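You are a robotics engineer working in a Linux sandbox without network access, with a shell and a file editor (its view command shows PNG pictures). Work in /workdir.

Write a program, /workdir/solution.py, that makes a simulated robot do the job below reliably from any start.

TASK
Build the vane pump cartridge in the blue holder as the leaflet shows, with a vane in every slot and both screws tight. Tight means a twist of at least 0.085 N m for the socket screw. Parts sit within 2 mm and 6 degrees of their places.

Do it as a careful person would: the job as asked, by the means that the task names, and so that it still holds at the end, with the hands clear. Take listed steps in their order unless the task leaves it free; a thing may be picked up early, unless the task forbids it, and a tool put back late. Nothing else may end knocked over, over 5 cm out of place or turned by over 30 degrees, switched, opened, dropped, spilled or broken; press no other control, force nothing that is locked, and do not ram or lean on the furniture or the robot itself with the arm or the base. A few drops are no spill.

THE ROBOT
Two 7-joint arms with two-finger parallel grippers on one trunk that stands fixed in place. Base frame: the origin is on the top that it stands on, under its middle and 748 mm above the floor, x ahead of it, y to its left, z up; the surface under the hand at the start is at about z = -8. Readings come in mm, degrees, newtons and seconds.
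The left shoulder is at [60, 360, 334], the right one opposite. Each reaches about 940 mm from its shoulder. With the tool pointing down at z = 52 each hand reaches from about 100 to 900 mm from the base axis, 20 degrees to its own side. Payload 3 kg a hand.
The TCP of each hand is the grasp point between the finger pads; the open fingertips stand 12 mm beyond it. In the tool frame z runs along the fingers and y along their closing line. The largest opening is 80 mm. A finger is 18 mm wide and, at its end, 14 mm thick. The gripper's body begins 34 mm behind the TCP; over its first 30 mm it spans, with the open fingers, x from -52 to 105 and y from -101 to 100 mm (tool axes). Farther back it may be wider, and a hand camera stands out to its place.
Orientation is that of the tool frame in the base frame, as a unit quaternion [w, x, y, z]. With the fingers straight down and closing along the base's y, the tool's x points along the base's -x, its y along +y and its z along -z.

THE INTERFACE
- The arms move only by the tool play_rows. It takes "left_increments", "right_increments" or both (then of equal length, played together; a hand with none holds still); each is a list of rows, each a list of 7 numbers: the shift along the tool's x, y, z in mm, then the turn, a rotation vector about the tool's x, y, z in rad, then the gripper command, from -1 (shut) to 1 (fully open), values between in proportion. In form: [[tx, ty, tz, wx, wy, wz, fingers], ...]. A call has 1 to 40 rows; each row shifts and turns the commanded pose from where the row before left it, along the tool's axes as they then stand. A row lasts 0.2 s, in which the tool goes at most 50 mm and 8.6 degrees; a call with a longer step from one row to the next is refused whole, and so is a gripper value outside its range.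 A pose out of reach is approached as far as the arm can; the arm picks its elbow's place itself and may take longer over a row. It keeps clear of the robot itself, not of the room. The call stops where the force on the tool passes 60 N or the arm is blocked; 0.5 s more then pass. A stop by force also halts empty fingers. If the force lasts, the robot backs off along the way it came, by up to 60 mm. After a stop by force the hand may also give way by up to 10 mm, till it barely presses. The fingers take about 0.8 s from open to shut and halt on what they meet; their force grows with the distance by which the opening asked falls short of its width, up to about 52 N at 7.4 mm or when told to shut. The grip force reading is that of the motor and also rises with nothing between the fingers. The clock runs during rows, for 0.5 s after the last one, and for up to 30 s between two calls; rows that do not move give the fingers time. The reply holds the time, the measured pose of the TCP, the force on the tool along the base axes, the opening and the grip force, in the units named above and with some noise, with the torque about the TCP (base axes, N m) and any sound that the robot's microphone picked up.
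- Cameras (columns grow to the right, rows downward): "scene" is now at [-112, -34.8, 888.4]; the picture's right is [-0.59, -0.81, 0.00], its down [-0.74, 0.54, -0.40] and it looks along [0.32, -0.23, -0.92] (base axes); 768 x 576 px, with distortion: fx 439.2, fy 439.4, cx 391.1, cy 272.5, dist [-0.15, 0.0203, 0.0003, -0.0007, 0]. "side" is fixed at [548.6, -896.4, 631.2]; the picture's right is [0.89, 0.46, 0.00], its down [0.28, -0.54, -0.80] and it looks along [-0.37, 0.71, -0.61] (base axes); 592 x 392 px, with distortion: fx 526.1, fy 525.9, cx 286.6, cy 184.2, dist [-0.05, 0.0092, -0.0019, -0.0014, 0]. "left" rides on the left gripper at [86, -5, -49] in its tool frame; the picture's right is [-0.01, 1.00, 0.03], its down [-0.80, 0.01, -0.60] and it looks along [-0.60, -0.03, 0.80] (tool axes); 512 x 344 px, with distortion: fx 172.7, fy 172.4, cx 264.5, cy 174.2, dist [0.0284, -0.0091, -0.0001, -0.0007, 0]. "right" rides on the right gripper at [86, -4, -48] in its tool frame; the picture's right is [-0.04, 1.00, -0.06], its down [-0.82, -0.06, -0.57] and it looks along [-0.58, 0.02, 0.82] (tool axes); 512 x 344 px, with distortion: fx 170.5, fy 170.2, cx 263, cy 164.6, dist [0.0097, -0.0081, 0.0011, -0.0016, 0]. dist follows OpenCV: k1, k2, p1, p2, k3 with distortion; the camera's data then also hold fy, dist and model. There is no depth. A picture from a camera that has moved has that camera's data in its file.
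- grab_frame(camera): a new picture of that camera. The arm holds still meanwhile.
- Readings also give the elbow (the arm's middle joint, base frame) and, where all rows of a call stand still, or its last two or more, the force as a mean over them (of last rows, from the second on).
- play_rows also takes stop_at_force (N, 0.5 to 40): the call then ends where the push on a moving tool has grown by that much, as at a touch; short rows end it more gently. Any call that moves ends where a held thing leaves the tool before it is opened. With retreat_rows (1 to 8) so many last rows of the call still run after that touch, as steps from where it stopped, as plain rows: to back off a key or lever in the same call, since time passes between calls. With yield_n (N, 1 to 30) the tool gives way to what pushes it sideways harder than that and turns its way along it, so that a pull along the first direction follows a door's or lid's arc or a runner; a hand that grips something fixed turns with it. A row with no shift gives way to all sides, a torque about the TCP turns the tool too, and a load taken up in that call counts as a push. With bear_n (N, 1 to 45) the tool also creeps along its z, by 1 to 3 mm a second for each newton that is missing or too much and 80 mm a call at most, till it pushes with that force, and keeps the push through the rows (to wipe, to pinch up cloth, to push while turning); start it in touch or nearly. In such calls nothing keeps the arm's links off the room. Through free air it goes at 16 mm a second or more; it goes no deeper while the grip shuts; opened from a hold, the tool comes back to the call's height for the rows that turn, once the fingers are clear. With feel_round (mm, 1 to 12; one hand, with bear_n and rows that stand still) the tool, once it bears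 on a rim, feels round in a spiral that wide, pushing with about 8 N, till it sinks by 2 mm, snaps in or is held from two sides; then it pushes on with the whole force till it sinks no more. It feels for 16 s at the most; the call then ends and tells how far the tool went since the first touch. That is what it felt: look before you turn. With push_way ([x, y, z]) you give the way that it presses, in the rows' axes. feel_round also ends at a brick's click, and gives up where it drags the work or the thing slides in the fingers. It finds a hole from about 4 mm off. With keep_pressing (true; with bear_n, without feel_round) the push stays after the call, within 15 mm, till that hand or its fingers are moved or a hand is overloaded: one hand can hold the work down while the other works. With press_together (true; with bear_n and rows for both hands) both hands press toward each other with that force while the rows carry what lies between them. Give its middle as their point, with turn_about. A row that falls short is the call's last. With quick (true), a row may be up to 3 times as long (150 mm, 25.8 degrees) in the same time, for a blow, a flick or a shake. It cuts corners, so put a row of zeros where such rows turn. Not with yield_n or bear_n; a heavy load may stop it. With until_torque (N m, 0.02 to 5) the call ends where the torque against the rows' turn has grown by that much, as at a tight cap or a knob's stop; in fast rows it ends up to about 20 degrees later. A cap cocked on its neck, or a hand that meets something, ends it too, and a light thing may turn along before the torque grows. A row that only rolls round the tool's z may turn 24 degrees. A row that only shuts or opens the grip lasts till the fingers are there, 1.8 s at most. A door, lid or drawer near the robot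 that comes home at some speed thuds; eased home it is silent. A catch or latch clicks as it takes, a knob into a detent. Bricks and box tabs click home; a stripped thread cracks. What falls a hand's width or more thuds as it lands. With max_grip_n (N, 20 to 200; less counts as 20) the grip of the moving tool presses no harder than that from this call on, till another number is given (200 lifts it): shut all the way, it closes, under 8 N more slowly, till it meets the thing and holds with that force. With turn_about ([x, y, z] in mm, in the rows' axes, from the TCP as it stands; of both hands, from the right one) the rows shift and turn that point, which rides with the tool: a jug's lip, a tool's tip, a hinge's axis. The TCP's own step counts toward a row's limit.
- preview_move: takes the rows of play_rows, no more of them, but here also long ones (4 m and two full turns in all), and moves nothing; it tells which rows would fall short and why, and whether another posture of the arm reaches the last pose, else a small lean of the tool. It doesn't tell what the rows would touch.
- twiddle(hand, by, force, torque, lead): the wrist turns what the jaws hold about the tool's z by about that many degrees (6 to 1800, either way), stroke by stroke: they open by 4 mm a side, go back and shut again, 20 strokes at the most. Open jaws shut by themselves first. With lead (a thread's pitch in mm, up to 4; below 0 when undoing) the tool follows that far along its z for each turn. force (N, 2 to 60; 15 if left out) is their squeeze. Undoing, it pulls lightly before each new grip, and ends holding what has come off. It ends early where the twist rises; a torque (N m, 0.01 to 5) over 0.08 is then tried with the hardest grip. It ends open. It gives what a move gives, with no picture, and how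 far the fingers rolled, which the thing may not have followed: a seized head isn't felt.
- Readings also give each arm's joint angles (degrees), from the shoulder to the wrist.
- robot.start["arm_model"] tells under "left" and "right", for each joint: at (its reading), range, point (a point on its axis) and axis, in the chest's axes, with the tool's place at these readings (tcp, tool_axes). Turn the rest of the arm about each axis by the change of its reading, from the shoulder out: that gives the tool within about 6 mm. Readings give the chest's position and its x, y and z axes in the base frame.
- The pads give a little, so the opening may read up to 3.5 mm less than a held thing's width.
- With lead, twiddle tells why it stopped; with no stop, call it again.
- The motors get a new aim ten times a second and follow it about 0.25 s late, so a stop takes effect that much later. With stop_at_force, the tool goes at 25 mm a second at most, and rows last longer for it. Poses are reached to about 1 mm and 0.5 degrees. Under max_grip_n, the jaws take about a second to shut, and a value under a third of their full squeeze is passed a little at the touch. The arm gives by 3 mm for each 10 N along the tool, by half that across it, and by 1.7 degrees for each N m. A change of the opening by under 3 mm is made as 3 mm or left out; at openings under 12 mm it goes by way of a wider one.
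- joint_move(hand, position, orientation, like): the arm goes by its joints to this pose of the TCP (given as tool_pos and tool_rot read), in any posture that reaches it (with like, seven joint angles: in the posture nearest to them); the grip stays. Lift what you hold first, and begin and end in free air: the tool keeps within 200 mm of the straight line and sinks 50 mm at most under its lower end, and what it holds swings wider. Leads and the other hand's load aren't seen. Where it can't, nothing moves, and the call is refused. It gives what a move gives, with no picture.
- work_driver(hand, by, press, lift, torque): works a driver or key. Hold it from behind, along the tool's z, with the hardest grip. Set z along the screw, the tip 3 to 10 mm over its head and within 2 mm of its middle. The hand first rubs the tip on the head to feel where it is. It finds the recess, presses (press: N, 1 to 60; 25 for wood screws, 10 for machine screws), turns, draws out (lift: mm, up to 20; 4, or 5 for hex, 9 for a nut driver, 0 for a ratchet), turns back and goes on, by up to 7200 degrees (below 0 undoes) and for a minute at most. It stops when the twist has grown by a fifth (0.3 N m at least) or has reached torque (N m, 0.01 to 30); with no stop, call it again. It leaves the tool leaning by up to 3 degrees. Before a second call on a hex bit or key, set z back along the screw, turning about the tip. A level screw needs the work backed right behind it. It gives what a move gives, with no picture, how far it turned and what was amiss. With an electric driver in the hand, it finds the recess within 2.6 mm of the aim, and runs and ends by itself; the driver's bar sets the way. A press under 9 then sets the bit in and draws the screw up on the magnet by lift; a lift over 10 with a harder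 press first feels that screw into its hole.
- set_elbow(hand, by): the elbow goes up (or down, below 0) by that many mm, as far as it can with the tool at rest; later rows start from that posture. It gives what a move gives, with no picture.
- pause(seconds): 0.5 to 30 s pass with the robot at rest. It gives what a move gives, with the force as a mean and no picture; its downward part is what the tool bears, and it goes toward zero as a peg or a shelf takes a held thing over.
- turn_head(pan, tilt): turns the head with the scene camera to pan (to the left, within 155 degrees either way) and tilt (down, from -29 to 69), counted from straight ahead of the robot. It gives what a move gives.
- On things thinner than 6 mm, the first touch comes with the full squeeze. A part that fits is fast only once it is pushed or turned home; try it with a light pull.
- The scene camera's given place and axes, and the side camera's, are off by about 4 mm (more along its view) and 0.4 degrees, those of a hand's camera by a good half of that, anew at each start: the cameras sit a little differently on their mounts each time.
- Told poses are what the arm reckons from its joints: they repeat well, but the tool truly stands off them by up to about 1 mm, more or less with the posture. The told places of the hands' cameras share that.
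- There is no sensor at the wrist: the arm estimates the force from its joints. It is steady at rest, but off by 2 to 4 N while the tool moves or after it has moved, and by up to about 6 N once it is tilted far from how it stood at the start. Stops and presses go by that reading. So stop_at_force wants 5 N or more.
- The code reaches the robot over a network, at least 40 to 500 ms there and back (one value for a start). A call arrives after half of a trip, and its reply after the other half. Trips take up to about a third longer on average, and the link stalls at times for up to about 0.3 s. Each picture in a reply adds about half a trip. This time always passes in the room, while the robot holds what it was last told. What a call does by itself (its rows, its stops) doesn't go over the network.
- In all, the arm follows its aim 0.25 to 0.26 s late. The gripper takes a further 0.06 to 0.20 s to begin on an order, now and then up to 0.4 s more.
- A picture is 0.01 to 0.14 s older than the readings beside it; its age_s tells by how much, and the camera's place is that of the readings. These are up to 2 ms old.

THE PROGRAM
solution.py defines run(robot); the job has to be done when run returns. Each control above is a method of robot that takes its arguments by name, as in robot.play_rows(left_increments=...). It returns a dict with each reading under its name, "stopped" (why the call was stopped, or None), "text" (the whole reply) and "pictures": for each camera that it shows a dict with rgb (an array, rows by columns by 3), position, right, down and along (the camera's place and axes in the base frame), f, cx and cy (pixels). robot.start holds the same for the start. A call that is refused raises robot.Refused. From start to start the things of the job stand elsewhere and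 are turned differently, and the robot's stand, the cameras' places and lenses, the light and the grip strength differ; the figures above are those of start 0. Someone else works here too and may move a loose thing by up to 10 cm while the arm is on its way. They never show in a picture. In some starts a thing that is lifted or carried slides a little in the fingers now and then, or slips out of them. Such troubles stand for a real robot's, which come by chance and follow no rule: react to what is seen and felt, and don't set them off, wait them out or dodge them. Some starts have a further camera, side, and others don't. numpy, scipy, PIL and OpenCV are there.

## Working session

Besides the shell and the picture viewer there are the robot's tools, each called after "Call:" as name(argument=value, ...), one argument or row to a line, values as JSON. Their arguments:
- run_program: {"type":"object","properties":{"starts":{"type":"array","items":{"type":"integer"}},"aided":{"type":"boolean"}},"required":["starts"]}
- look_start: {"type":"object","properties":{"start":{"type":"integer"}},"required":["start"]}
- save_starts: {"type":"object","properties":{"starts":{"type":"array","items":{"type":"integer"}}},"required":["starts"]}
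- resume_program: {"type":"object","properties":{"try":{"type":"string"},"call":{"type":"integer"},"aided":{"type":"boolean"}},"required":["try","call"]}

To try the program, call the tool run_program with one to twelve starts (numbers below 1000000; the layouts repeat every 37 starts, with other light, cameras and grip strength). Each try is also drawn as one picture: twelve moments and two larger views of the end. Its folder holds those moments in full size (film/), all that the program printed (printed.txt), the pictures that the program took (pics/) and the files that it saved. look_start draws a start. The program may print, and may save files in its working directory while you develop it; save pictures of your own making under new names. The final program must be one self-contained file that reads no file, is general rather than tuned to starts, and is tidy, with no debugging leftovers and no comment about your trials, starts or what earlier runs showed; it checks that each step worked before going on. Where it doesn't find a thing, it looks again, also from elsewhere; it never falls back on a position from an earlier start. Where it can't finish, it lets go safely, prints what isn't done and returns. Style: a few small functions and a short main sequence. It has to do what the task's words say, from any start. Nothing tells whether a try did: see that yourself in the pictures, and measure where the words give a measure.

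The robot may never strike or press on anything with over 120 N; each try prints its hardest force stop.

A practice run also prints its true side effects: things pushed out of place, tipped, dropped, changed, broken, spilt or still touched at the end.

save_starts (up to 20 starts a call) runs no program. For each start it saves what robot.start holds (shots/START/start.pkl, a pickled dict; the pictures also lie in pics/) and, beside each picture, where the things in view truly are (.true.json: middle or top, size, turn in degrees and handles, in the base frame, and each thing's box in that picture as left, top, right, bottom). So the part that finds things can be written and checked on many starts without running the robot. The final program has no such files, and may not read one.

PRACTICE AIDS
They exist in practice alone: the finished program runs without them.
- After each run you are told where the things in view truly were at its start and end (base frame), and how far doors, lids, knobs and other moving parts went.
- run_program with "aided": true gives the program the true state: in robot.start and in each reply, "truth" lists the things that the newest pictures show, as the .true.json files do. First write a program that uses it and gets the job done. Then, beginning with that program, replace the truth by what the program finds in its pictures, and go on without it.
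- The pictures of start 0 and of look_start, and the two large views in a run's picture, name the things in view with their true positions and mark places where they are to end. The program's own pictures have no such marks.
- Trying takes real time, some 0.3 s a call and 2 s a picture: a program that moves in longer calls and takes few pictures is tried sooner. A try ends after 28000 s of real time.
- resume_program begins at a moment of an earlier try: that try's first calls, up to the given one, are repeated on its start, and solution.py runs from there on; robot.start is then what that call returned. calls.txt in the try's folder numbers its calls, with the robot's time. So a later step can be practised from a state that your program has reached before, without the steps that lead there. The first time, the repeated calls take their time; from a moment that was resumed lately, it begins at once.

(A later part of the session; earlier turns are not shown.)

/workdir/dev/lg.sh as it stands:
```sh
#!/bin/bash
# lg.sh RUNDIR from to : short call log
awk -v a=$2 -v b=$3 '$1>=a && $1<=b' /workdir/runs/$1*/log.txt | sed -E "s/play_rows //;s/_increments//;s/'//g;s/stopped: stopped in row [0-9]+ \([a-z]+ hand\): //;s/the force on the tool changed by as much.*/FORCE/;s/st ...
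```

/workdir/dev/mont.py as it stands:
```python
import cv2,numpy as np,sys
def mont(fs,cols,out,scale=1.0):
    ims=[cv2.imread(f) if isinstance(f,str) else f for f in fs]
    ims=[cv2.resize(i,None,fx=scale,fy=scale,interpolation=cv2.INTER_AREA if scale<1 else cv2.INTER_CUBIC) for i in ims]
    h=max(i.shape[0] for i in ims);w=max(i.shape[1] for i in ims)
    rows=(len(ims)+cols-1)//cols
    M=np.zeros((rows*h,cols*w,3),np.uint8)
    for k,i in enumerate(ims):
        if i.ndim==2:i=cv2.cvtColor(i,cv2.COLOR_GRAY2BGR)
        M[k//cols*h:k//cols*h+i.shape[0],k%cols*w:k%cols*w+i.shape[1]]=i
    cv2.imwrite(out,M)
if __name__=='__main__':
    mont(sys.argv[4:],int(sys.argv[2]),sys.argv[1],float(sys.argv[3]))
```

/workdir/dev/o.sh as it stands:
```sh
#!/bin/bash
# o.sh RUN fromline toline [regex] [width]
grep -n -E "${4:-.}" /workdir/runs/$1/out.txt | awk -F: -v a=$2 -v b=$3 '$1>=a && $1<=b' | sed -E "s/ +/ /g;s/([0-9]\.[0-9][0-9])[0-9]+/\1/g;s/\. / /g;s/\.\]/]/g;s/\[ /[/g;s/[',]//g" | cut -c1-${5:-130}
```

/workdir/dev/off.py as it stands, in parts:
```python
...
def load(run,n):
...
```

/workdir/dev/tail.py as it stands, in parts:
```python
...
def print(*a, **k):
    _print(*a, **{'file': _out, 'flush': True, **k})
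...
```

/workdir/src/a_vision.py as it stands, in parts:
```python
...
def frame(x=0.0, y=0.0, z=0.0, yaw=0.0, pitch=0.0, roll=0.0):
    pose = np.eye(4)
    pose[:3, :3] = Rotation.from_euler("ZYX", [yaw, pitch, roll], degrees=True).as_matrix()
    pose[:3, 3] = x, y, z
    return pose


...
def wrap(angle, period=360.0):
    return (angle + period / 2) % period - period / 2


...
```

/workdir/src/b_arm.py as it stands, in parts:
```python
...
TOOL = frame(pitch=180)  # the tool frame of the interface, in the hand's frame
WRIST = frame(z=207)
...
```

```bash
cd /workdir && cat dev/kin.py; cat dev/off.py; cat dev/simall.sh; ls dev; python3 -c "
import pickle
s=pickle.load(open('shots/0/start.pkl','rb'))
print(s['arm_model']['left']['range'])"
```

```text
from lib0 import *
from scipy.optimize import least_squares
def rot(a,t):
    K=np.array([[0,-a[2],a[1]],[a[2],0,-a[0]],[-a[1],a[0],0]]);return np.eye(3)+np.sin(t)*K+(1-np.cos(t))*K@K
def fk(m,q):
    R=np.eye(3);t=np.array([0,0,334.]);pts=[]
    for a,p,d in zip(m['axis'],np.array(m['point']),np.radians(np.array(q)-m['at'])):
        pts.append(R@p+t);M=rot(a,d);t=t+R@(p-M@p);R=R@M
    return R@m['tcp']+t,R@np.array(m['tool_axes']).T,np.array(pts)
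if __name__=='__main__':
    m=pickle.load(open('../shots/0/start.pkl','rb'))['arm_model']['right'];lo,hi=np.array(m['range']).T
    for r in (160,200,250,300,400):
      for z in (20,90,150):
        q=np.array([0,10,0,160,0,15,0.]);print(r,z,end=': ')
        for phi in (180,150,120,90,60,30,0):
            if phi==180:q=np.array([0,10,0,160,180,-15,0.])
            W=np.array([60+r-88*np.cos(np.radians(phi)),-360+88*np.sin(np.radians(phi)),z+207])
            def res(q):
                p,R,pts=fk(m,q);return np.r_[p-[60+r,-360,z],200*(R-DOWN).ravel(),(pts[4]-W)*.3]
            s=least_squares(res,q,max_nfev=60)
            if s.cost<1:
                q=s.x;mg=np.minimum(q-lo,hi-q)[:6];e=fk(m,q)[2][3]
                print(f'{phi}:[{mg.min():.0f}j{mg.argmin()+1} q5={q[4]:.0f} q7={q[6]:.0f} ez{e[2]:.0f}]',end=' ')
        print()
# offline: load src + a saved state
import glob,pickle,sys,json,time
exec(''.join(open(f).read() for f in sorted(glob.glob('/workdir/src/[a-z]_*.py'))))
np.set_printoptions(suppress=True,precision=1,linewidth=170)
class Mock:
    Refused=RuntimeError
    def __init__(s,n): s.start=pickle.load(open(f'/workdir/shots/{n%37}/start.pkl','rb'))
def load(run,n):
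    f=glob.glob(f'/workdir/runs/{run}*/s{n:04d}.pkl')[0]
    b=Bench(Mock(int(f.split('start')[1].split('/')[0])));d=pickle.load(open(f,'rb'))
    vars(b).update(d['bench'])
    for a in (b.left,b.right): vars(a).update(d['arms'][a.name])
    b.things={k:Thing(t['kind'],t['seat']) for k,t in d['things'].items()}
    stock(b.things)
    for k,t in d['things'].items(): vars(b.things[k]).update(t,parent=dict(b.things,left=b.left,right=b.right).get(t['parent']))
    for t in b.things.values():
        if vars(t).pop('fallen', 0): t.lose()
    for a in (b.left,b.right): a.load=b.things.get(a.load)
    return b
TN={'port plate':'notched port plate','pressure plate':'hubbed pressure plate','cam ring':'cam ring','rotor':'slotted rotor'}
def layout(n):
    b=Bench(Mock(n));lf,found=pickle.load(open(f'/workdir/shots/{n}/coarse.pkl','rb'));T=json.load(open(f'/workdir/shots/{n}/all.json'))
    b.table=z=[t for t in T if t['name']=='cam ring'][0]['foot_top_z'][0]
    if lf:
        leaflet,width=lf;b.leaflet_foot=leaflet;b.leaflet = carry(leaflet, [width * ([u, 0, 0] + v * LEAFLET_UP) for u in np.linspace(-0.52, 0.52, 22) for v in np.linspace(0, 1.03, 16)])
    th=b.things
    for k,P in found.items(): th[k]=Thing(k,at_height(P,z))
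    for k,v in TN.items():
        t=[t for t in T if t['name']==v][0];th[k].seat=frame(*t['centre'][:2],z,t['yaw'])
    V=[t for t in T if t['name']=='vane']
    if len(V)==8: th['vane block'].seat=frame(*np.mean([t['centre'][:2] for t in V],0),z,V[0]['yaw']-90)
    D=np.mean([t['centre'][:2] for t in T if t['name']=='dowel pin'],0);S=np.mean([t['centre'][:2] for t in T if t['name']=='socket screw'],0)
    u=unit(S-D)
    if (th['pin block'].seat[:2,0]@u)<0: th['pin block'].seat=th['pin block'].seat@frame(yaw=180)
    stock(th)
    return b
def LV(f):
    r=pickle.load(open(f,'rb'));p=list(r['pictures'].values())[0];v=View(p);v.rgb=p['rgb'];v.r=r;v.camera=r['camera'];v.hand=r['hand'];v.width=r['width'];return v
#!/bin/bash
cd /workdir/dev
OMP_NUM_THREADS=1 timeout 560 python3 sim.py $(seq 0 18) | cut -c1-170 > /tmp/sim_a.txt &
OMP_NUM_THREADS=1 timeout 560 python3 sim.py $(seq 19 36) | cut -c1-170 > /tmp/sim_b.txt; wait; cat /tmp/sim_a.txt /tmp/sim_b.txt | grep -E "${1:-.}" | head -${2:-12}
c1.py
cal8.pkl
cal8R.pkl
d1.py
d2.py
d3.py
d4.py
ds.py
ed.py
efit.py
f1.py
f2.py
f3.py
f4.py
f5.py
f6.py
fc.py
kin.py
lg.sh
lib0.py
mk.sh
mont.py
o.sh
off.py
ov.py
pfit.py
show.py
sim.py
simall.sh
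st.sh
sum.sh
t1.py
t2.py
t3.py
t4.py
t5.py
t6.py
t7.py
t8.py
t9.py
tail.py
vis.py
vw.py
x1.py
[[-164.0, 164.0], [-99.0, 99.0], [-164.0, 164.0], [6.0, 174.0], [-164.0, 164.0], [-33.0, 179.0], [-209.0, 119.0]]
```

```bash
cd /workdir && grep -h -A1 " meet" runs/040_*/out.txt runs/039_*/out.txt | grep -v '^--' | sed -E "s/ +/ /g;s/\. / /g;s/\.\]/]/g;s/\[ /[/g" | paste - - | cut -c1-150
```

```text
 meet [430 -150 164 -60 -45 0] [444 -175 179 30 -0 45]	 taken 3.8 [-0.1 0.5 -44.2 0.1 -0 0.1]
 meet [430 -150 164 -60 -45 0] [443 -172 174 30 -0 45]	 taken 1.9 [-0.4 -0 -26.9 0 -0.1 0.2]
 meet [430 -150 164 -90 -45 0] [430 -173 177 90 -45 0]	 taken 1.9 [-0.3 -0.2 -26.4 -179.8 0.1 0.2]
 meet [430 -150 164 -60 -45 -0] [442 -171 174 30 -0 45]	 taken 1.9 [-0.5 0.1 -26.9 -0.1 -0.3 0.2]
 meet [430 -200 228 -60 -85 -0] [439 -216 226 30 0 95]	 meet [390 -200 228 -60 -85 -0] [399 -216 226 30 0 95]
 meet [430 -150 228 -60 -85 -0] [439 -166 226 30 0 95]	 meet [350 -200 228 -60 -85 -0] [359 -216 226 30 0 95]
 meet [310 -200 228 -60 -85 -0] [319 -216 226 30 0 95]	 meet [390 -150 228 -60 -85 -0] [399 -166 226 30 0 95]
 meet [350 -200 228 -90 -85 0] [350 -219 226 0 0 95]	 taken 59.1 [-0.6 0.1 -16.2 -30 0.2 -0 ]
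 meet [430 -150 161 -60 -43 0] [444 -174 178 30 -0 44]	 taken 8.6 [-0.4 0.2 -50 -0.1 0 -0.3]
 meet [390 -150 159 120 -42 0] [376 -126 178 -150 0 44]	 taken 16.0 [-0.2 0.1 -77.6 0.1 -0 -0.1]
 meet [430 -100 167 -60 -45 0] [444 -125 182 30 -0 45]	 taken 3.8 [-0.1 0.3 -43.7 -0.2 -0.2 -0 ]
 meet [430 -100 168 -60 -45 0] [444 -125 183 30 0 45]	 taken 4.0 [0.6 0.4 -43.8 -0.2 0.2 -0.1]
 meet [430 -200 232 120 -85 0] [421 -185 231 -150 -0 95]	 meet [430 -150 232 120 -85 0] [421 -135 231 -150 -0 95]
 meet [390 -200 232 120 -85 0] [381 -185 231 -150 -0 95]	 meet [350 -200 232 120 -85 0] [341 -185 231 -150 -0 95]
 taken 59.8 [0.2 -0.6 -19.4 -89.8 -0.2 -0.1]	 meet [430 -100 168 -60 -45 0] [443 -122 178 30 0 45]
 taken 2.0 [-0.4 0.3 -26.9 0 0.2 0.3]	 meet [430 -100 168 120 -45 0] [417 -78 178 -150 0 45]
 taken 2.0 [-0.1 -0.1 -26.4 -0.3 -0.3 0.3]	 meet [390 -150 169 -60 -45 -0] [404 -175 184 30 -0 45]
 taken 4.1 [-0.2 -0.1 -42.9 -0.2 0 -0.1]	 meet [390 -150 169 -60 -45 0] [403 -172 180 30 0 45]
 taken 2.2 [-0.1 -0.1 -26.2 0.2 0.2 -0.1]	 meet [430 -100 164 -60 -45 0] [444 -125 179 30 0 45]
 taken 3.8 [-0.5 0.6 -43.7 0.3 -0.3 -0.2]	 meet [430 -100 164 -60 -45 0] [442 -121 174 30 -0 45]
 taken 1.9 [-0.3 0.2 -26.6 -0.1 0.4 -0.2]	 meet [430 -100 164 -60 -45 0] [442 -121 174 30 0 45]
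 taken 1.9 [-0.1 0.1 -26.8 -0.1 0.1 -0.1]	 meet [430 -100 164 -60 -45 0] [443 -122 175 30 -0 45]
 taken 1.9 [0.3 -0.1 -26.7 0 -0 0 ]	 meet [430 50 161 60 -43 0] [444 75 178 -30 0 -44]
 taken 8.6 [-0.1 0 -49.3 180 0.1 0 ]	 meet [430 -100 159 -60 -42 0] [443 -123 178 30 -0 44]
 taken 16.0 [-0.5 0.5 -77.8 0.1 0.4 -0.1]	 meet [390 -150 170 120 -45 0] [376 -125 185 -150 0 45]
 taken 4.0 [0.6 0.6 -43.5 0 -0.3 0.2]	 meet [430 -100 170 120 -45 0] [418 -79 179 -150 -0 45]
 taken 1.7 [0 0.8 -26.6 0 -0.1 0.2]	 meet [430 -100 170 -90 -45 0] [430 -122 182 90 -45 0]
 taken 1.7 [0.3 -0.1 -26.8 179.9 0.2 0.2]	 meet [430 -100 167 -60 -43 0] [444 -124 184 30 0 44]
 taken 8.2 [-0.5 -0.2 -49.8 -0 0.1 0.1]	 meet [430 -100 166 120 -42 0] [416 -76 184 -150 0 44]
 taken 15.2 [0.9 0.6 -89.1 -0 1.6 -0.1]	 meet [430 -150 170 120 -45 0] [416 -126 185 -150 0 45]
trouble: the fingers closed to 0.0 mm on the lying dowel	 meet [430 -150 170 120 -45 0] [416 -125 185 -150 -0 45]
trouble: the fingers closed to 0.0 mm on the lying dowel	 meet [430 -150 170 120 -45 0] [416 -125 184 -150 -0 45]
trouble: the fingers closed to 0.0 mm on the lying dowel	 meet [430 -150 170 120 -45 0] [416 -126 185 -150 -0 45]
trouble: the fingers closed to 0.0 mm on the lying dowel	 meet [430 50 163 60 -45 0] [444 74 177 -30 -0 -45]
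 taken 3.8 [-0.6 -0.2 -43.3 -179.9 0 0.1]	 meet [390 -150 169 120 -45 0] [376 -125 183 -150 -0 45]
 taken 4.0 [0.2 -0.2 -43.4 -0 -0.2 -0.2]	 meet [430 -100 169 -60 -45 0] [443 -122 178 30 0 45]
 taken 1.8 [0.2 0.3 -27.1 0.1 0.5 0.3]	 meet [430 0 169 -90 -45 0] [430 -23 181 90 -45 0]
 taken 1.8 [0 -0.2 -26.9 -179.9 0.3 -0 ]	 meet [430 -100 169 -60 -45 -0] [444 -124 184 30 -0 45]
 taken 4.8 [-0.3 0.4 -44.2 -0.1 0.1 0.3]	
```

```bash
cd /workdir/dev && cat > k1.py <<'E'
from off import *
from scipy.optimize import least_squares
def rot(a,t):
    K=np.array([[0,-a[2],a[1]],[a[2],0,-a[0]],[-a[1],a[0],0]]);return np.eye(3)+np.sin(t)*K+(1-np.cos(t))*K@K
def fk(m,q):
    R=np.eye(3);t=np.array([0,0,334.]);pts=[]
    for a,p,d in zip(m['axis'],np.array(m['point']),np.radians(np.array(q)-m['at'])):
        pts.append(R@p+t);M=rot(a,d);t=t+R@(p-M@p);R=R@M
    return R@m['tcp']+t,R@np.array(m['tool_axes']).T,np.array(pts)
AM=pickle.load(open('../shots/0/start.pkl','rb'))['arm_model']
def ik(name,P):
    m=AM[name];T=P@TOOL;sh=np.array([60,360 if name=='left' else -360]);w=(P@WRIST)[:2,3]-sh
    az=np.degrees(np.arctan2(w[1],w[0]))
    p0=fk(m,[0,30,0,90,0,60,0])[0];az0=np.degrees(np.arctan2(p0[1]-sh[1],p0[0]-sh[0]))
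    best=None
    for q7 in (-135,-45,45):
        def res(q):
            p,R,_=fk(m,q);return np.r_[p-T[:3,3],200*(R-T[:3,:3]).ravel(),q[2]*.5]
        s=least_squares(res,[wrap(az-az0),10,0,120,0,30,q7],max_nfev=40)
        if s.cost<1:
            q=s.x;q[6]=wrap(q[6]+45)-45;q[4]=wrap(q[4]);return q
if __name__=='__main__':
  for z in (170,300,400):
   for x,y in ((430,-100),(430,0),(500,0)):
    for turn in (0,30):
      out=[]
      for g,t,side in (('left','right',-1),('right','left',1)):
        G=frame(x,y,z,90*side+turn,-45);
        for n,P in ((g,G),(t,frame(x,y,z,90*side+turn+90,0,45)),(t,frame(x,y,z,90*side+turn-90,0,-45))):
            q=ik(n,P);out.append(n[0]+(str(q[[1,4,5,6]].round().astype(int).tolist()) if q is not None else '-'))
      print(x,y,z,turn,*[o.replace(' ','') for o in out])
E
time python3 k1.py; grep -l "taken 59" ../runs/040*/out.txt
```

```text
430 -100 170 0 l[16,93,27,-124] r[0,83,39,-45] r[0,83,39,-225] r[0,83,39,-135] l[-213,33,85,-133] l[16,93,27,-34]
430 -100 170 30 l[-48,-127,2,-55] r[6,56,58,-50] r[6,56,58,130] r[6,56,58,-140] l[19,143,6,124] l[-48,-127,2,35]
430 0 170 0 l[7,91,33,-131] r[7,91,33,-41] r[7,91,33,-221] r[7,91,33,-131] l[-153,40,-113,61] l[7,91,33,-41]
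430 0 170 30 l[16,-36,-35,10] r[12,62,53,-44] r[12,62,53,-224] r[12,62,53,-134] l[-196,15,75,-109] l[16,-36,-35,100]
500 0 170 0 l[14,82,36,-126] r[14,82,36,-36] r[14,82,36,-216] r[14,82,36,-126] l[35,-108,-45,-40] l[14,82,36,-36]
500 0 170 30 l[23,-53,-31,22] r[20,57,58,-41] r[20,57,58,-221] r[20,57,58,-131] l[23,-53,-31,-68] l[23,-53,-31,112]
430 -100 300 0 l[1,69,30,-98] r[-19,63,46,-20] r[-19,63,46,-200] r[-19,63,46,-110] l[-231,34,99,-125] l[1,69,30,-8]
430 -100 300 30 l[-226,8,91,-8] r[-9,48,70,-35] r[-9,48,70,-215] r[-9,48,70,-125] l[2,78,0,-168] l[-30,-160,17,65]
430 0 300 0 l[-10,68,37,-104] r[-10,68,36,-14] r[-10,68,36,-194] r[-10,68,36,-104] l[-10,68,36,-194] l[-10,68,36,-14]
430 0 300 30 l[-10,85,6,-91] r[-2,53,63,-29] r[-2,53,63,-209] r[-2,53,63,-119] l[-10,85,6,-181] l[-1,-99,-24,-196]
500 0 300 0 l[-1,64,41,-105] r[-1,64,41,-15] r[-1,64,41,-195] r[-1,64,41,-105] l[-1,64,41,-195] l[-1,64,41,-15]
500 0 300 30 l[-3,79,12,-90] r[8,50,67,-29] r[8,50,67,-209] r[8,50,67,-119] l[10,-110,-27,-6] l[-3,79,12,0]
430 -100 400 0 l[-7,54,37,-81] r[-28,52,56,-5] r[-28,52,56,-185] r[-28,52,56,-95] l[-7,54,37,-171] l[-7,54,37,9]
430 -100 400 30 l[-9,29,9,-33] r[-15,45,81,-26] r[-15,45,81,-206] r[-15,45,81,-116] l[-9,29,9,-123] l[-9,29,9,57]
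430 0 400 0 l[-19,54,44,-88] r[-19,54,44,2] r[-19,54,44,-178] r[-19,54,44,-88] l[-19,54,44,-178] l[-19,54,44,2]
430 0 400 30 l[-22,41,14,-50] r[-8,48,72,-19] r[-8,48,72,-199] r[-8,48,72,-109] l[-22,41,14,-140] l[-22,41,14,40]
500 0 400 0 l[-8,54,49,-91] r[-8,54,49,-1] r[-8,54,49,-181] r[-8,54,49,-91] l[-8,54,49,-181] l[-8,54,49,-1]
500 0 400 30 l[-13,47,19,-60] r[2,47,76,-20] r[2,47,76,-200] r[2,47,76,-110] l[-13,47,19,-150] l[-13,47,19,30]
../runs/040_start0/out.txt
../runs/040_start17/out.txt
real	0m1.606s
user	0m1.652s
sys	0m0.075s
```

```bash
cd /workdir/dev && cat > k2.py <<'E'
from k1 import *
for z in (230,330,430):
   for x,y in ((350,0),(430,-100),(430,0),(500,0)):
      out=[]
      for g,t,side in (('left','right',-1),('right','left',1)):
        G=frame(x,y,z,90*side,-85);
        for n,P in ((g,G),(t,frame(x,y,z,90*side+90,0,95)),(t,frame(x,y,z,90*side-90,0,-95))):
            q=ik(n,P);out.append(n[0]+(str(q[[1,3,4,5,6]].round().astype(int).tolist()) if q is not None else '-'))
      print(x,y,z,*[o.replace(' ','') for o in out])
E
python3 k2.py; cd ..; grep -n "taken 59" runs/040_start0/out.txt runs/040_start17/out.txt; grep -n "preview" runs/040_start0/log.txt | grep -v "every row" | sed -E 's/.*preview_move//' | cut -c1-220 | awk 'NR%8==1' | head
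```

```text
350 0 230 l[-180,252,72,58,-66] r[6,157,119,87,-75] r[6,157,119,87,105] r[-1,158,118,73,-160] l[-177,254,86,53,-167] l[-180,145,73,-73,-123]
430 -100 230 l[15,135,122,68,-155] r[11,150,99,92,-71] r[11,150,99,92,109] r[4,151,97,81,-156] l[-201,275,83,48,-164] l[-163,120,71,-66,-130]
430 0 230 l[8,146,111,74,-155] r[13,145,114,86,-70] r[13,145,114,86,110] r[8,146,111,74,-155] l[46,127,-67,-92,-83] l[14,145,114,86,-70]
500 0 230 l[16,134,107,75,-151] r[20,134,110,86,-66] r[20,134,110,86,114] r[16,134,107,75,-151] l[51,111,-70,-89,-73] l[20,134,110,86,-66]
350 0 330 l[-194,250,65,66,-49] r[-14,160,119,78,-61] r[-14,160,119,78,119] r[-19,159,114,65,-144] l[-14,160,119,78,119] l[-165,149,67,-79,-105]
430 -100 330 l[-213,272,63,60,-50] r[-7,153,100,90,-57] r[-7,153,100,89,123] r[-12,153,95,79,-141] l[-210,273,74,51,-149] l[-179,136,-118,60,52]
430 0 330 l[-7,147,108,69,-142] r[-3,148,113,80,-58] r[-3,148,113,80,122] r[-7,147,108,69,-142] l[-157,133,74,-77,67] l[-3,148,113,80,-58]
500 0 330 l[3,135,104,71,-139] r[7,136,110,82,-55] r[6,136,110,82,125] r[3,135,104,71,-139] l[6,136,110,82,125] l[7,136,110,82,-55]
350 0 430 l[-31,155,107,58,-127] r[-29,157,116,68,-45] r[6,147,-64,-83,-66] r[-31,155,107,58,-127] l[-29,157,116,68,135] l[-29,157,116,68,-45]
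430 -100 430 l[-8,133,112,55,-130] r[-21,152,100,86,-42] r[-21,152,100,86,-222] r[-25,150,92,78,-125] l[-138,121,60,-76,75] l[-138,121,60,-76,-105]
430 0 430 l[-18,144,103,65,-128] r[-15,146,111,74,-45] r[-15,146,111,74,-225] r[-18,144,103,65,-128] l[-15,146,111,74,-225] l[-15,146,111,74,-45]
500 0 430 l[-7,133,100,68,-127] r[-5,135,108,77,-43] r[-5,135,108,77,-223] r[-7,133,100,68,-127] l[-5,135,108,77,-223] l[-5,135,108,77,-43]
runs/040_start0/out.txt:165: taken 59.1 [ -0.6   0.1 -16.2 -30.    0.2  -0. ]
runs/040_start17/out.txt:93: taken 59.8 [  0.2  -0.6 -19.4 -89.8  -0.2  -0.1]
 {'right_increments': 33}     {'right hand would fall short': "row 8, 9, 10, 11, 12, 13, 14, 15, 16 (row 8: the arm would meet the robot's body; short by 20.0 mm and 7.0 degrees; another posture of the arm reaches the la
 {'left_increments': 13}     {'left hand would fall short': "row 13 (row 13: the arm would meet the robot's body; short by 6.0 mm and 0.0 degrees; no clear posture reaches the last pose from here; it does with the tool t
 {'left_increments': 23}     {'left hand would fall short': 'row 20, 21, 22 (row 20: joint 2, 5 at its end (1 is at the shoulder); short by 6.0 mm and 4.0 degrees; no clear posture reaches the last pose from here; it doe
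 {'left_increments': 29}     {'left hand would fall short': 'row 25, 26, 27, 28 (row 25: joint 5, 7 at its end (1 is at the shoulder); short by 14.0 mm and 7.0 degrees; no clear posture reaches the last pose from here; i
 {'left_increments': 29}     {'left hand would fall short': 'row 24, 25, 26, 27, 28 (row 24: joint 5 at its end (1 is at the shoulder); short by 9.0 mm and 6.0 degrees; no clear posture reaches the last pose from here; i
 {'left_increments': 23}     {'left hand would fall short': 'row 21 (row 21: joint 5 at its end (1 is at the shoulder); short by 14.0 mm and 7.0 degrees; no clear posture reaches the last pose from here; it does with the
 {'left_increments': 29}     {'left hand would fall short': 'row 24, 25, 26, 27, 28 (row 24: joint 5, 7 at its end (1 is at the shoulder); short by 8.0 mm and 4.0 degrees; no clear posture reaches the last pose from here
 {'left_increments': 29}     {'left hand would fall short': 'row 24, 25, 26, 27, 28 (row 24: joint 5 at its end (1 is at the shoulder); short by 7.0 mm and 7.0 degrees; no clear posture reaches the last pose from here; i
 {'left_increments': 23}     {'left hand would fall short': 'row 20, 21, 22 (row 20: joint 2, 5 at its end (1 is at the shoulder); short by 7.0 mm and 8.0 degrees; no clear posture reaches the last pose from here; it doe
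 {'left_increments': 29}     {'left hand would fall short': 'row 26, 27, 28 (row 26: joint 5, 7 at its end (1 is at the shoulder); short by 14.0 mm and 7.0 degrees; no clear posture reaches the last pose from here; it do
```

```bash
cd /workdir; wc -l runs/040_start22/out.txt; dev/o.sh 040_start22 70 150 'trouble|FALLEN|plan|meet|taken|HEARD|GIVE|held|EXC' 120
```

```text
131 runs/040_start22/out.txt
70:plan cam ring 2.8 (left False [0.0 0.0 165.0 0.0])
72: held 59.8 [0.2 0.1 0.3 -0.1]
73:trouble: the cam ring slipped out of the fingers
76:FALLEN cam ring 308 [199 -372 0 -44] sq err [-0 0 1] 0
77:plan cam ring inf False
78:plan cam ring 9.7 (left False [4.0 2.0 -150.0 -16.0])
80: held 59.5 [-0.1 -0 1.2 0.3]
83:FALLEN cam ring 337 [345 -125 0 46] sq err [-0 -1 1] 0
84:plan cam ring 2.1 (left False [0.0 0.0 -165.0 0.0])
86: held 60.0 [0.1 -0 0.1 0 ]
93:plan vane 15.5 (right True [0.0 0.0 180.0 0.0])
95: held 2.2 [0.1 0 0.2 -0.1]
96:trouble: the vane slipped out of the fingers
99:FALLEN flat vane 417 [243 -348 0 -77] sq err [-1 -0 0] 90
100:plan flat vane inf False
101:plan flat vane 4.9 (left False [-0.0 -0.0 -90.0 0.0])
102:trouble: the fingers closed to 29.0 mm on the flat vane
105:FALLEN flat vane 461 [242 -348 0 -77] sq err [-1 -1 0] 90
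106:plan flat vane inf False
107:plan flat vane 10.7 (left False [17.0 7.0 30.0 0.0])
108:trouble: the fingers closed to 0.0 mm on the flat vane
114:FALLEN flat vane 517 [239 -344 0 -88] sq err [-1 0 0] 90
115:plan flat vane inf False
116:plan flat vane 12.1 (right True [-0.0 -0.0 -90.0 0.0])
117: held 22.3 [0.2 0 0 -0.1]
120:FALLEN flat vane 561 [319 -299 0 -89] sq err [-0 -0 0] 90
121:plan flat vane 2.7 (left False [-10.0 0.0 0.0 0.0])
122: held 8.9 [-0.2 -0 -0 -0.2]
123: meet [390 -150 169 -60 -45 0] [403 -172 180 30 0 45]
124: taken 2.2 [-0.1 -0.1 -26.2 0.2 0.2 -0.1]
125:trouble: the vane cannot be put down
126:trouble: the vane cannot be put down
127:trouble: the vane cannot be put down
128:trouble: the vane cannot be put down
129:GIVEUP vane 4
130:EXC persist:1366 < put:1599 < _run:1613 < run:1549 Trouble(Trouble(the vane cannot be put down))
```

```bash
cd /workdir && ls runs/040_start22/*.pkl | sed 's/.*\///' | tr '\n' ' ' | tail -c 400; echo; dev/lg.sh 040_start22 418 432 n 200; cat dev/vw.py; python3 dev/vw.py 040_start22 417 414 461
```

```text
v0334.pkl v0337.pkl v0340.pkl v0349.pkl v0360.pkl v0371.pkl v0391.pkl v0394.pkl v0398.pkl v0402.pkl v0405.pkl v0409.pkl v0413.pkl v0417.pkl v0435.pkl v0438.pkl v0442.pkl v0446.pkl v0449.pkl v0453.pkl v0457.pkl v0461.pkl v0471.pkl v0474.pkl v0478.pkl v0482.pkl v0486.pkl v0489.pkl v0493.pkl v0496.pkl v0499.pkl v0503.pkl v0508.pkl v0511.pkl v0514.pkl v0517.pkl v0549.pkl v0553.pkl v0557.pkl v0561.pkl 
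418 None preview_move {left: 7} ok
419 683.9 {left: 6} [242.9, -347.2, 32.1] [-1.3, -2.4, -0.9] 36.0 {} 
420 685.0 set_elbow {hand: left, by: 200} [243.2, -347.2, 32.4] [0.2, -1.5, -0.7] 36.0 {left hand out of reach, approached as far as the arm can: row 1} 
421 686.3 {left: 3} [241.6, -347.2, 18.2] [0.2, -1.1, 0.8] 36.0 {} 
422 687.1 {left: 1} [242.8, -347.6, 18.1] [-0.1, -2.1, 1.1] 36.0 {} 
423 688.5 {left: 4, saf: 10} [242.6, -348.4, 10.2] [0.1, 1.1, 6.1] 36.5 {} 
424 689.3 {left: 1} [242.6, -348.4, 10.2] [-1.3, 2.5, 13.1] 36.5 {} 
425 690.0 {left: 1} [242.6, -348.5, 10.2] [-1.1, 3.5, 19.8] 36.5 {} 
426 690.8 {left: 1} [242.6, -348.5, 10.2] [-1.0, 5.3, 26.6] 36.5 {} 
427 691.6 {left: 1} [242.6, -348.5, 10.2] [-3.3, 8.4, 34.0] 36.5 {} 
428 692.4 {left: 1} [242.7, -348.8, 10.2] [-2.8, 9.3, 39.7] 37.2 {} 
429 693.5 {left: 1} [242.7, -348.8, 10.2] [-4.5, 8.7, 47.8] 37.0 {} 
430 694.5 {left: 3} [241.6, -347.7, 10.1] [2.3, -2.5, -0.1] 29.0 {the force on the tool passed its limit at 75 N (the readings are from after the stop)
431 695.8 {left: 3} [242.5, -348.8, 9.9] [1.9, -1.5, -0.1] 40.8 {stops so far: 1, the hardest at 75 N} 
432 697.0 {left: 3} [242.8, -348.5, 45.5] [-0.4, -1.8, -1.3] 40.8 {stops so far: 1, the hardest at 75 N} 
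import sys,glob,pickle,cv2
from mont import mont
d=glob.glob(f'/workdir/runs/{sys.argv[1]}')[0]
ims=[]
for n in sys.argv[2:]:
    r=pickle.load(open(f'{d}/v{int(n):04d}.pkl','rb'));im=list(r['pictures'].values())[0]['rgb'][...,::-1].copy();cv2.putText(im,n,(3,20),0,.6,(0,255,255),2);ims.append(im)
mont(ims,2 if len(ims)<5 else 3,'/workdir/out/m.png')Traceback (most recent call last):
  File "/workdir/dev/vw.py", line 6, in <module>
    r=pickle.load(open(f'{d}/v{int(n):04d}.pkl','rb'));im=list(r['pictures'].values())[0]['rgb'][...,::-1].copy();cv2.putText(im,n,(3,20),0,.6,(0,255,255),2);ims.append(im)
                  ~~~~^^^^^^^^^^^^^^^^^^^^^^^^^^^^^^^
FileNotFoundError: [Errno 2] No such file or directory: '/workdir/runs/040_start22/v0414.pkl'
```

```bash
cd /workdir && python3 dev/vw.py 040_start22 417 409
```

```text
(no output)
```

View /workdir/out/m.png

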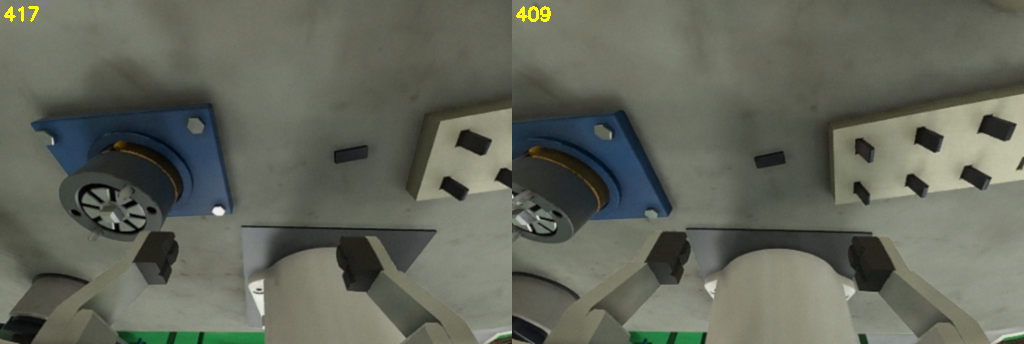

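```bash
cd /workdir && dev/o.sh 040_start17 94 250 'trouble|FALLEN|plan|meet|taken|HEARD|GIVE|held|EXC|TRUE' 100 | head -70
```

```text
99: TRUE 434 [0.5 0.8] 1.0 0
100:plan vane 9.2 (left False [0.0 0.0 180.0 0.0])
102: held 2.0 [-0.2 0 0.3 0 ]
103:trouble: the vane slipped out of the fingers
116:FALLEN vane on edge 593 [307 56 8 -40] [1 -11] err [-138 -224 -11] 90
117:plan vane on edge 5.5 (right False [-0.0 8.0 90.0 0.0])
118:trouble: the fingers closed to 0.0 mm on the vane on edge
121:FALLEN flat vane 633 [169 -169 0 -71] sq err [-0 1 1] 90
122:plan flat vane 7.1 (left False [-10.0 0.0 0.0 0.0])
123: held 8.6 [-0.2 -0.1 0.1 0.1]
124: meet [430 -100 168 -60 -45 0] [443 -122 178 30 0 45]
125: taken 2.0 [-0.4 0.3 -26.9 0 0.2 0.3]
130: TRUE 666 [0.6 -0.3] 1.0 180
131:plan vane 10.0 (left False [0.0 0.0 180.0 0.0])
133: held 2.0 [0.2 0.2 0.5 0.4]
134:trouble: the vane slipped out of the fingers
137:FALLEN flat vane 705 [168 -146 0 1] sq err [-0 0 1] 90
138:plan flat vane inf False
139:plan flat vane 8.4 (left False [14.0 4.0 -150.0 0.0])
140: held 8.1 [0.1 -3.5 0 0.1]
143:FALLEN flat vane 734 [191 100 0 24] sq err [-0 1 1] 90
144:plan flat vane 2.4 (right False [10.0 -0.0 180.0 0.0])
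145: held 8.6 [-0.3 -0 -0 -0.1]
146: meet [430 -100 168 120 -45 0] [417 -78 178 -150 0 45]
147: taken 2.0 [-0.1 -0.1 -26.4 -0.3 -0.3 0.3]
152: TRUE 767 [-1 1.1] 1.0 0
153:plan vane 9.2 (left False [0.0 0.0 180.0 0.0])
155: held 2.0 [0.1 -0.1 -0.1 -0.1]
156:trouble: the vane slipped out of the fingers
179:FALLEN vane on edge 1091 [290 62 0 -4] [3 11] err [-71 -104 31] 180
180:plan vane on edge 5.7 (right False [-0.0 8.0 90.0 0.0])
181: held 22.0 [0.9 -0 -0.9 0.2]
182:trouble: the vane on edge slipped out of the fingers
200:FALLEN vane on edge 1339 [306 56 7 -38] [-7 -9] err [-87 -98 25] 180
201:plan vane on edge 7.7 (left False [0.0 6.0 -90.0 0.0])
202:trouble: the fingers closed to 0.0 mm on the vane on edge
223:FALLEN vane on edge 1604 [397 -113 49 64] [-9 10] err [-168 3 -32] 1
224:plan vane on edge 3.9 (right False [14.0 -0.0 0.0 0.0])
225:trouble: the fingers closed to 0.0 mm on the vane on edge
244:#1850#1853EXC g:1506 < look:436 < _look2:1528 < look_round:875 < search:937 < find_fallen:950 < 
```

```bash
cd /workdir && dev/o.sh 040_start17 104 121 spot 150 | head -5;  dev/o.sh 040_start17 157 160 spot 150; dev/lg.sh 040_start17 776 782 n 150; python3 - <<'E'
import pickle,glob
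for f in sorted(glob.glob('runs/040_start17/v07[89]*.pkl'))[:4]:
    r=pickle.load(open(f,'rb'))
    print(f[-9:],[(t['centre'],t['tilt'],t['foot_top_z']) for t in r['truth'] if t['name']=='vane' and abs(t['centre'][0]-229)<15 and abs(t['centre'][1]+110)<15], r['things']['holder'][:3,3].round())
E
```

```text
104:#448#451#454#457 spot (0.9 vane on edge 190 -76 54 -49 0 -8) (0.89 flat vane 208 -199 10 -23 4 -12) (0.88 vane on edge 217 -54 52 -55 11 -15)
105:#460#463#466#469 spot (0.73 vane on edge 195 -52 64 -47 9 6) (0.7 vane on edge 183 -55 54 -82 -2 -16) (0.6 flat vane 212 -52 54 -33 -1 -18)
106:#472#475#478#482 spot (0.89 flat vane 182 -189 12 -20 1 -31) (0.73 vane on edge 189 -190 6 -20 -1 14) (0.49 vane on edge 197 -220 8 74 -7 -3)
107:#485#488#491#494 spot (0.76 vane on edge 196 -57 51 -72 9 -8) (0.76 flat vane 216 -43 52 -63 17 3) (0.75 flat vane 208 -70 48 17 -15 1)
108:#497#500#503#506 spot (0.72 vane on edge 287 7 6 1 6 -5) (0.57 flat vane 286 25 24 81 7 1) (0.55 vane on edge 269 8 15 -34 -12 -23)
157:#782#785#788#791 spot (0.98 vane on edge 308 12 0 49 6 9) (0.93 vane on edge 264 -92 9 40 -4 16) (0.92 flat vane 169 -183 12 -19 1 -1)
158:#795#798#801#804 spot (0.77 vane on edge 316 22 0 70 -3 -2) (0.6 flat vane 288 25 25 -85 -12 -11) (0.6 vane on edge 320 32 9 -79 -9 2)
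159:#808#811#814#817 spot (0.68 flat vane 239 -106 14 39 4 -32) (0.65 vane on edge 243 -107 18 39 8 -9) (0.63 flat vane 242 -97 29 37 11 -19)
160:#820#823#826#829 spot (0.95 flat vane 168 -183 13 -19 0 -17) (0.79 flat vane 186 -190 11 -20 -1 -38) (0.75 vane on edge 190 -191 7 -20 0 13)
776 1261.1 {left: 3} [163.1, -202.7, 60.5] [0.4, 2.0, -0.2] 2.0 {stops so far: 1, the hardest at 60 N} 
777 None preview_move {left: 8} ok
778 1264.5 {left: 10} [228.7, -113.1, 95.2] [1.0, 0.3, -0.4] 15.8 {stopped: the held thing left the tool (forced), stops so far: 1, the hardest at 60 
779 None preview_move {left: 8} ok
780 1267.1 {left: 8} [255.2, -128.5, 110.6] [-1.6, 0.8, -0.1] 80.1 {stops so far: 1, the hardest at 60 N} 
781 1268.4 set_elbow {hand: left, by: 200} [254.9, -128.6, 110.8] [-1.3, 0.4, -0.6] 80.1 {left hand out of reach, approached as far as the arm can: ro
782 None grab_frame {camera: left} {taken: } 
v0782.pkl [([229.0, -110.0, 20.0], 1, [9.0, 32.0])] [212. -56.  -4.]
v0785.pkl [([229.0, -110.0, 20.0], 1, [9.0, 32.0])] [212. -56.  -4.]
v0788.pkl [([229.0, -110.0, 20.0], 1, [9.0, 32.0])] [212. -56.  -4.]
v0791.pkl [([229.0, -110.0, 20.0], 1, [9.0, 32.0])] [212. -56.  -4.]
```

```bash
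cd /workdir && python3 dev/vw.py 040_start17 811 817 457 478
```

```text
(no output)
```

View /workdir/out/m.png

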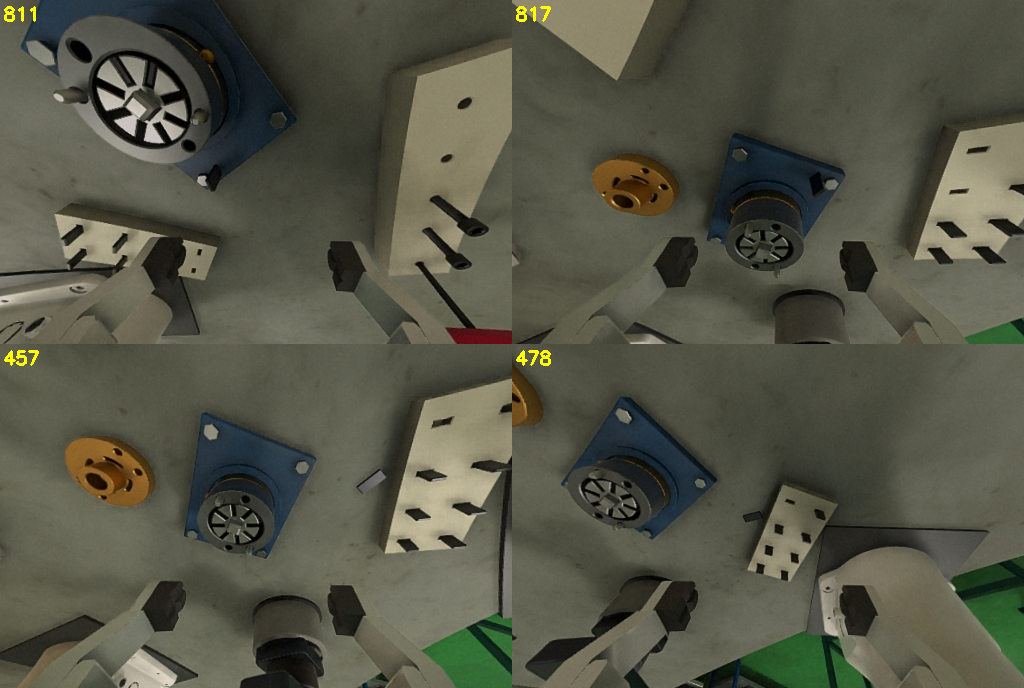

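```bash
cd /workdir && dev/o.sh 040_start8 60 250 'trouble|FALLEN|GIVE|EXC' 100 | tail -14; dev/lg.sh 040_start17 1 1850 n 250 | grep -E "passed its limit" | cut -c1-150
```

```text
62:trouble: the cam ring slipped out of the fingers
65:FALLEN cam ring 254 [274 212 0 -40] sq err [0 -0 0] 0
78:trouble: the vane slipped out of the fingers
105:FALLEN vane on edge 637 [264 154 0 -73] [-5 15] err [-32 -201 -6] 90
107:trouble: no hand can take the vane on edge
130:FALLEN vane on edge 921 [263 159 0 -62] [-5 19] err [-31 -206 -5] 90
132:trouble: the fingers closed to 0.0 mm on the vane on edge
153:FALLEN vane on edge 1195 [245 117 5 20] sq err [-13 -164 -9] 90
156:trouble: the fingers closed to 0.0 mm on the vane on edge
181:FALLEN flat vane 1522 [232 -188 10 -94] sq err [-20 2 4] 0
184:trouble: the fingers closed to 0.0 mm on the flat vane
208:trouble: the vane has fallen and is not found
216:#1920#1923EXC g:1506 < reaches:389 < route:668 < travel:675 < look_round:874 < search:931 < find
199 324.5 {right: 6, bear_n: 45} [186.9, -52.8, 66.8] [-1.5, -1.6, 3.5] 0.0 {the force on the tool passed its limit at 60 N (the readings are from aft
1108 1874.3 {right: 3} [288.3, 71.5, 9.4] [2.1, 0.5, 1.4] 22.0 {the force on the tool passed its limit at 72 N (the readings are from after the stop)
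```

```bash
cd /workdir && dev/o.sh 040_start8 79 82 spot 150; python3 - <<'E'
import pickle,glob
for f in sorted(glob.glob('runs/040_start8/v03*.pkl'))[:3]:
    r=pickle.load(open(f,'rb'))
    print(f[-9:],[(t['centre'],t['tilt'],t['foot_top_z']) for t in r['truth'] if t['name']=='vane' and t['tilt']>10], r['things']['holder'][:3,3].round())
E
python3 dev/vw.py 040_start8 $(sed -n 79p runs/040_start8/out.txt | grep -oE '#[0-9]+' | tr -d '#' | head -4)
```

```text
79:#295#298#301#304 spot (0.88 flat vane 178 -182 20 49 -4 -3) (0.82 flat vane 212 -181 22 -86 9 -1) (0.8 flat vane 281 14 62 -90 -3 20)
80:#309#312#315#318 spot (0.63 vane on edge 201 -183 26 -13 29 -1) (0.61 vane on edge 186 -196 32 -11 18 -20) (0.58 vane on edge 188 -204 14 6 -23 -26
81:#321#324#327#330 spot (0.77 flat vane 231 -187 10 86 -1 30) (0.74 vane on edge 232 -185 8 86 1 -14) (0.66 flat vane 234 -158 11 -93 1 -19)
82:#333#336#339#342 spot (0.67 vane on edge 274 19 62 65 -2 6) (0.62 vane on edge 266 31 51 -12 9 -5) (0.58 flat vane 260 29 49 42 -16 -23)
v0301.pkl [([232.0, -47.0, -8.0], 90, [-9.0, -6.0])] [271.  22.  -9.]
v0304.pkl [([232.0, -47.0, -8.0], 90, [-9.0, -6.0])] [271.  22.  -9.]
v0309.pkl [([232.0, -47.0, -8.0], 90, [-9.0, -6.0])] [271.  21.  -9.]
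```

View /workdir/out/m.png

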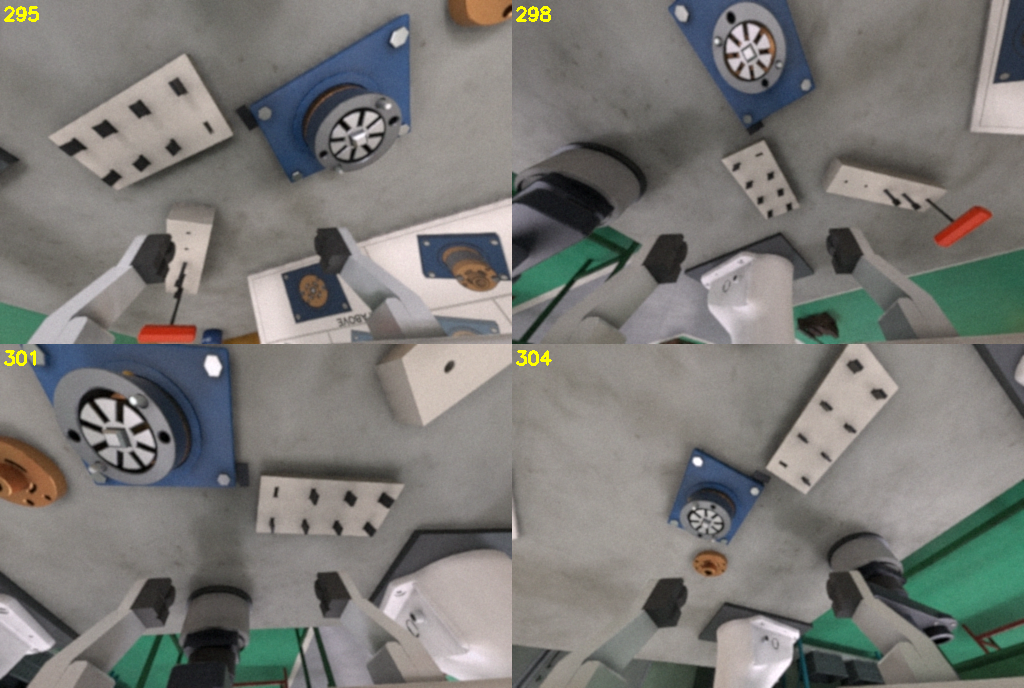

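```bash
cd /workdir && for s in 8 17 22 33 3; do echo $s $(ls runs/040_start$s/pics | grep scene | grep png | tr '\n' ' ' | sed 's/_scene.png//g'); grep -E "turn_head" runs/040_start$s/log.txt | awk '{printf "%s:%s ",$1,$5}'; echo; done; ls runs/040_start8/pics | wc -l
```

```text
8 000 005 1282 1609
3:0, 1211:0, 1534:0, 
17 000 005
3:0, 
22 000 011 014 017
8:0, 10:-35, 12:35, 
33 000 005 008 011 254 256 258 325 327 329 412 414 416
3:0, 5:-35, 7:35, 217:0, 219:-35, 221:35, 284:0, 286:-35, 288:35, 367:0, 369:-35, 371:35, 
3 000 005 528 768
3:0, 476:0, 709:0, 
1050
```

```bash
cd /workdir; cat > dev/g1.py <<'E'
import cv2,numpy as np,sys
from scipy import ndimage
ims=[]
for s,a,b in ((8,'005','1282'),(3,'005','528')):
    A,B=[cv2.imread(f'/workdir/runs/040_start{s}/pics/{n}_scene.png').astype(np.float32) for n in (a,b)]
    la,lb=[np.log(ndimage.gaussian_filter(x,(1,1,0))+10) for x in (A,B)]
    d=lb-la;d-=np.median(d,(0,1));print(np.median(abs(d)),np.median(lb-la,(0,1)))
    ims.append(np.hstack([B[40:440,100:700],(128+400*d)[40:440,100:700]]))
cv2.imwrite('/workdir/out/m.png',np.vstack(ims).clip(0,255).astype(np.uint8))
E
python3 dev/g1.py
```

```text
0.008915424 [0.00085402 0.00088358 0.00120878]
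0.010721207 [0.01939106 0.01901054 0.01934767]
```

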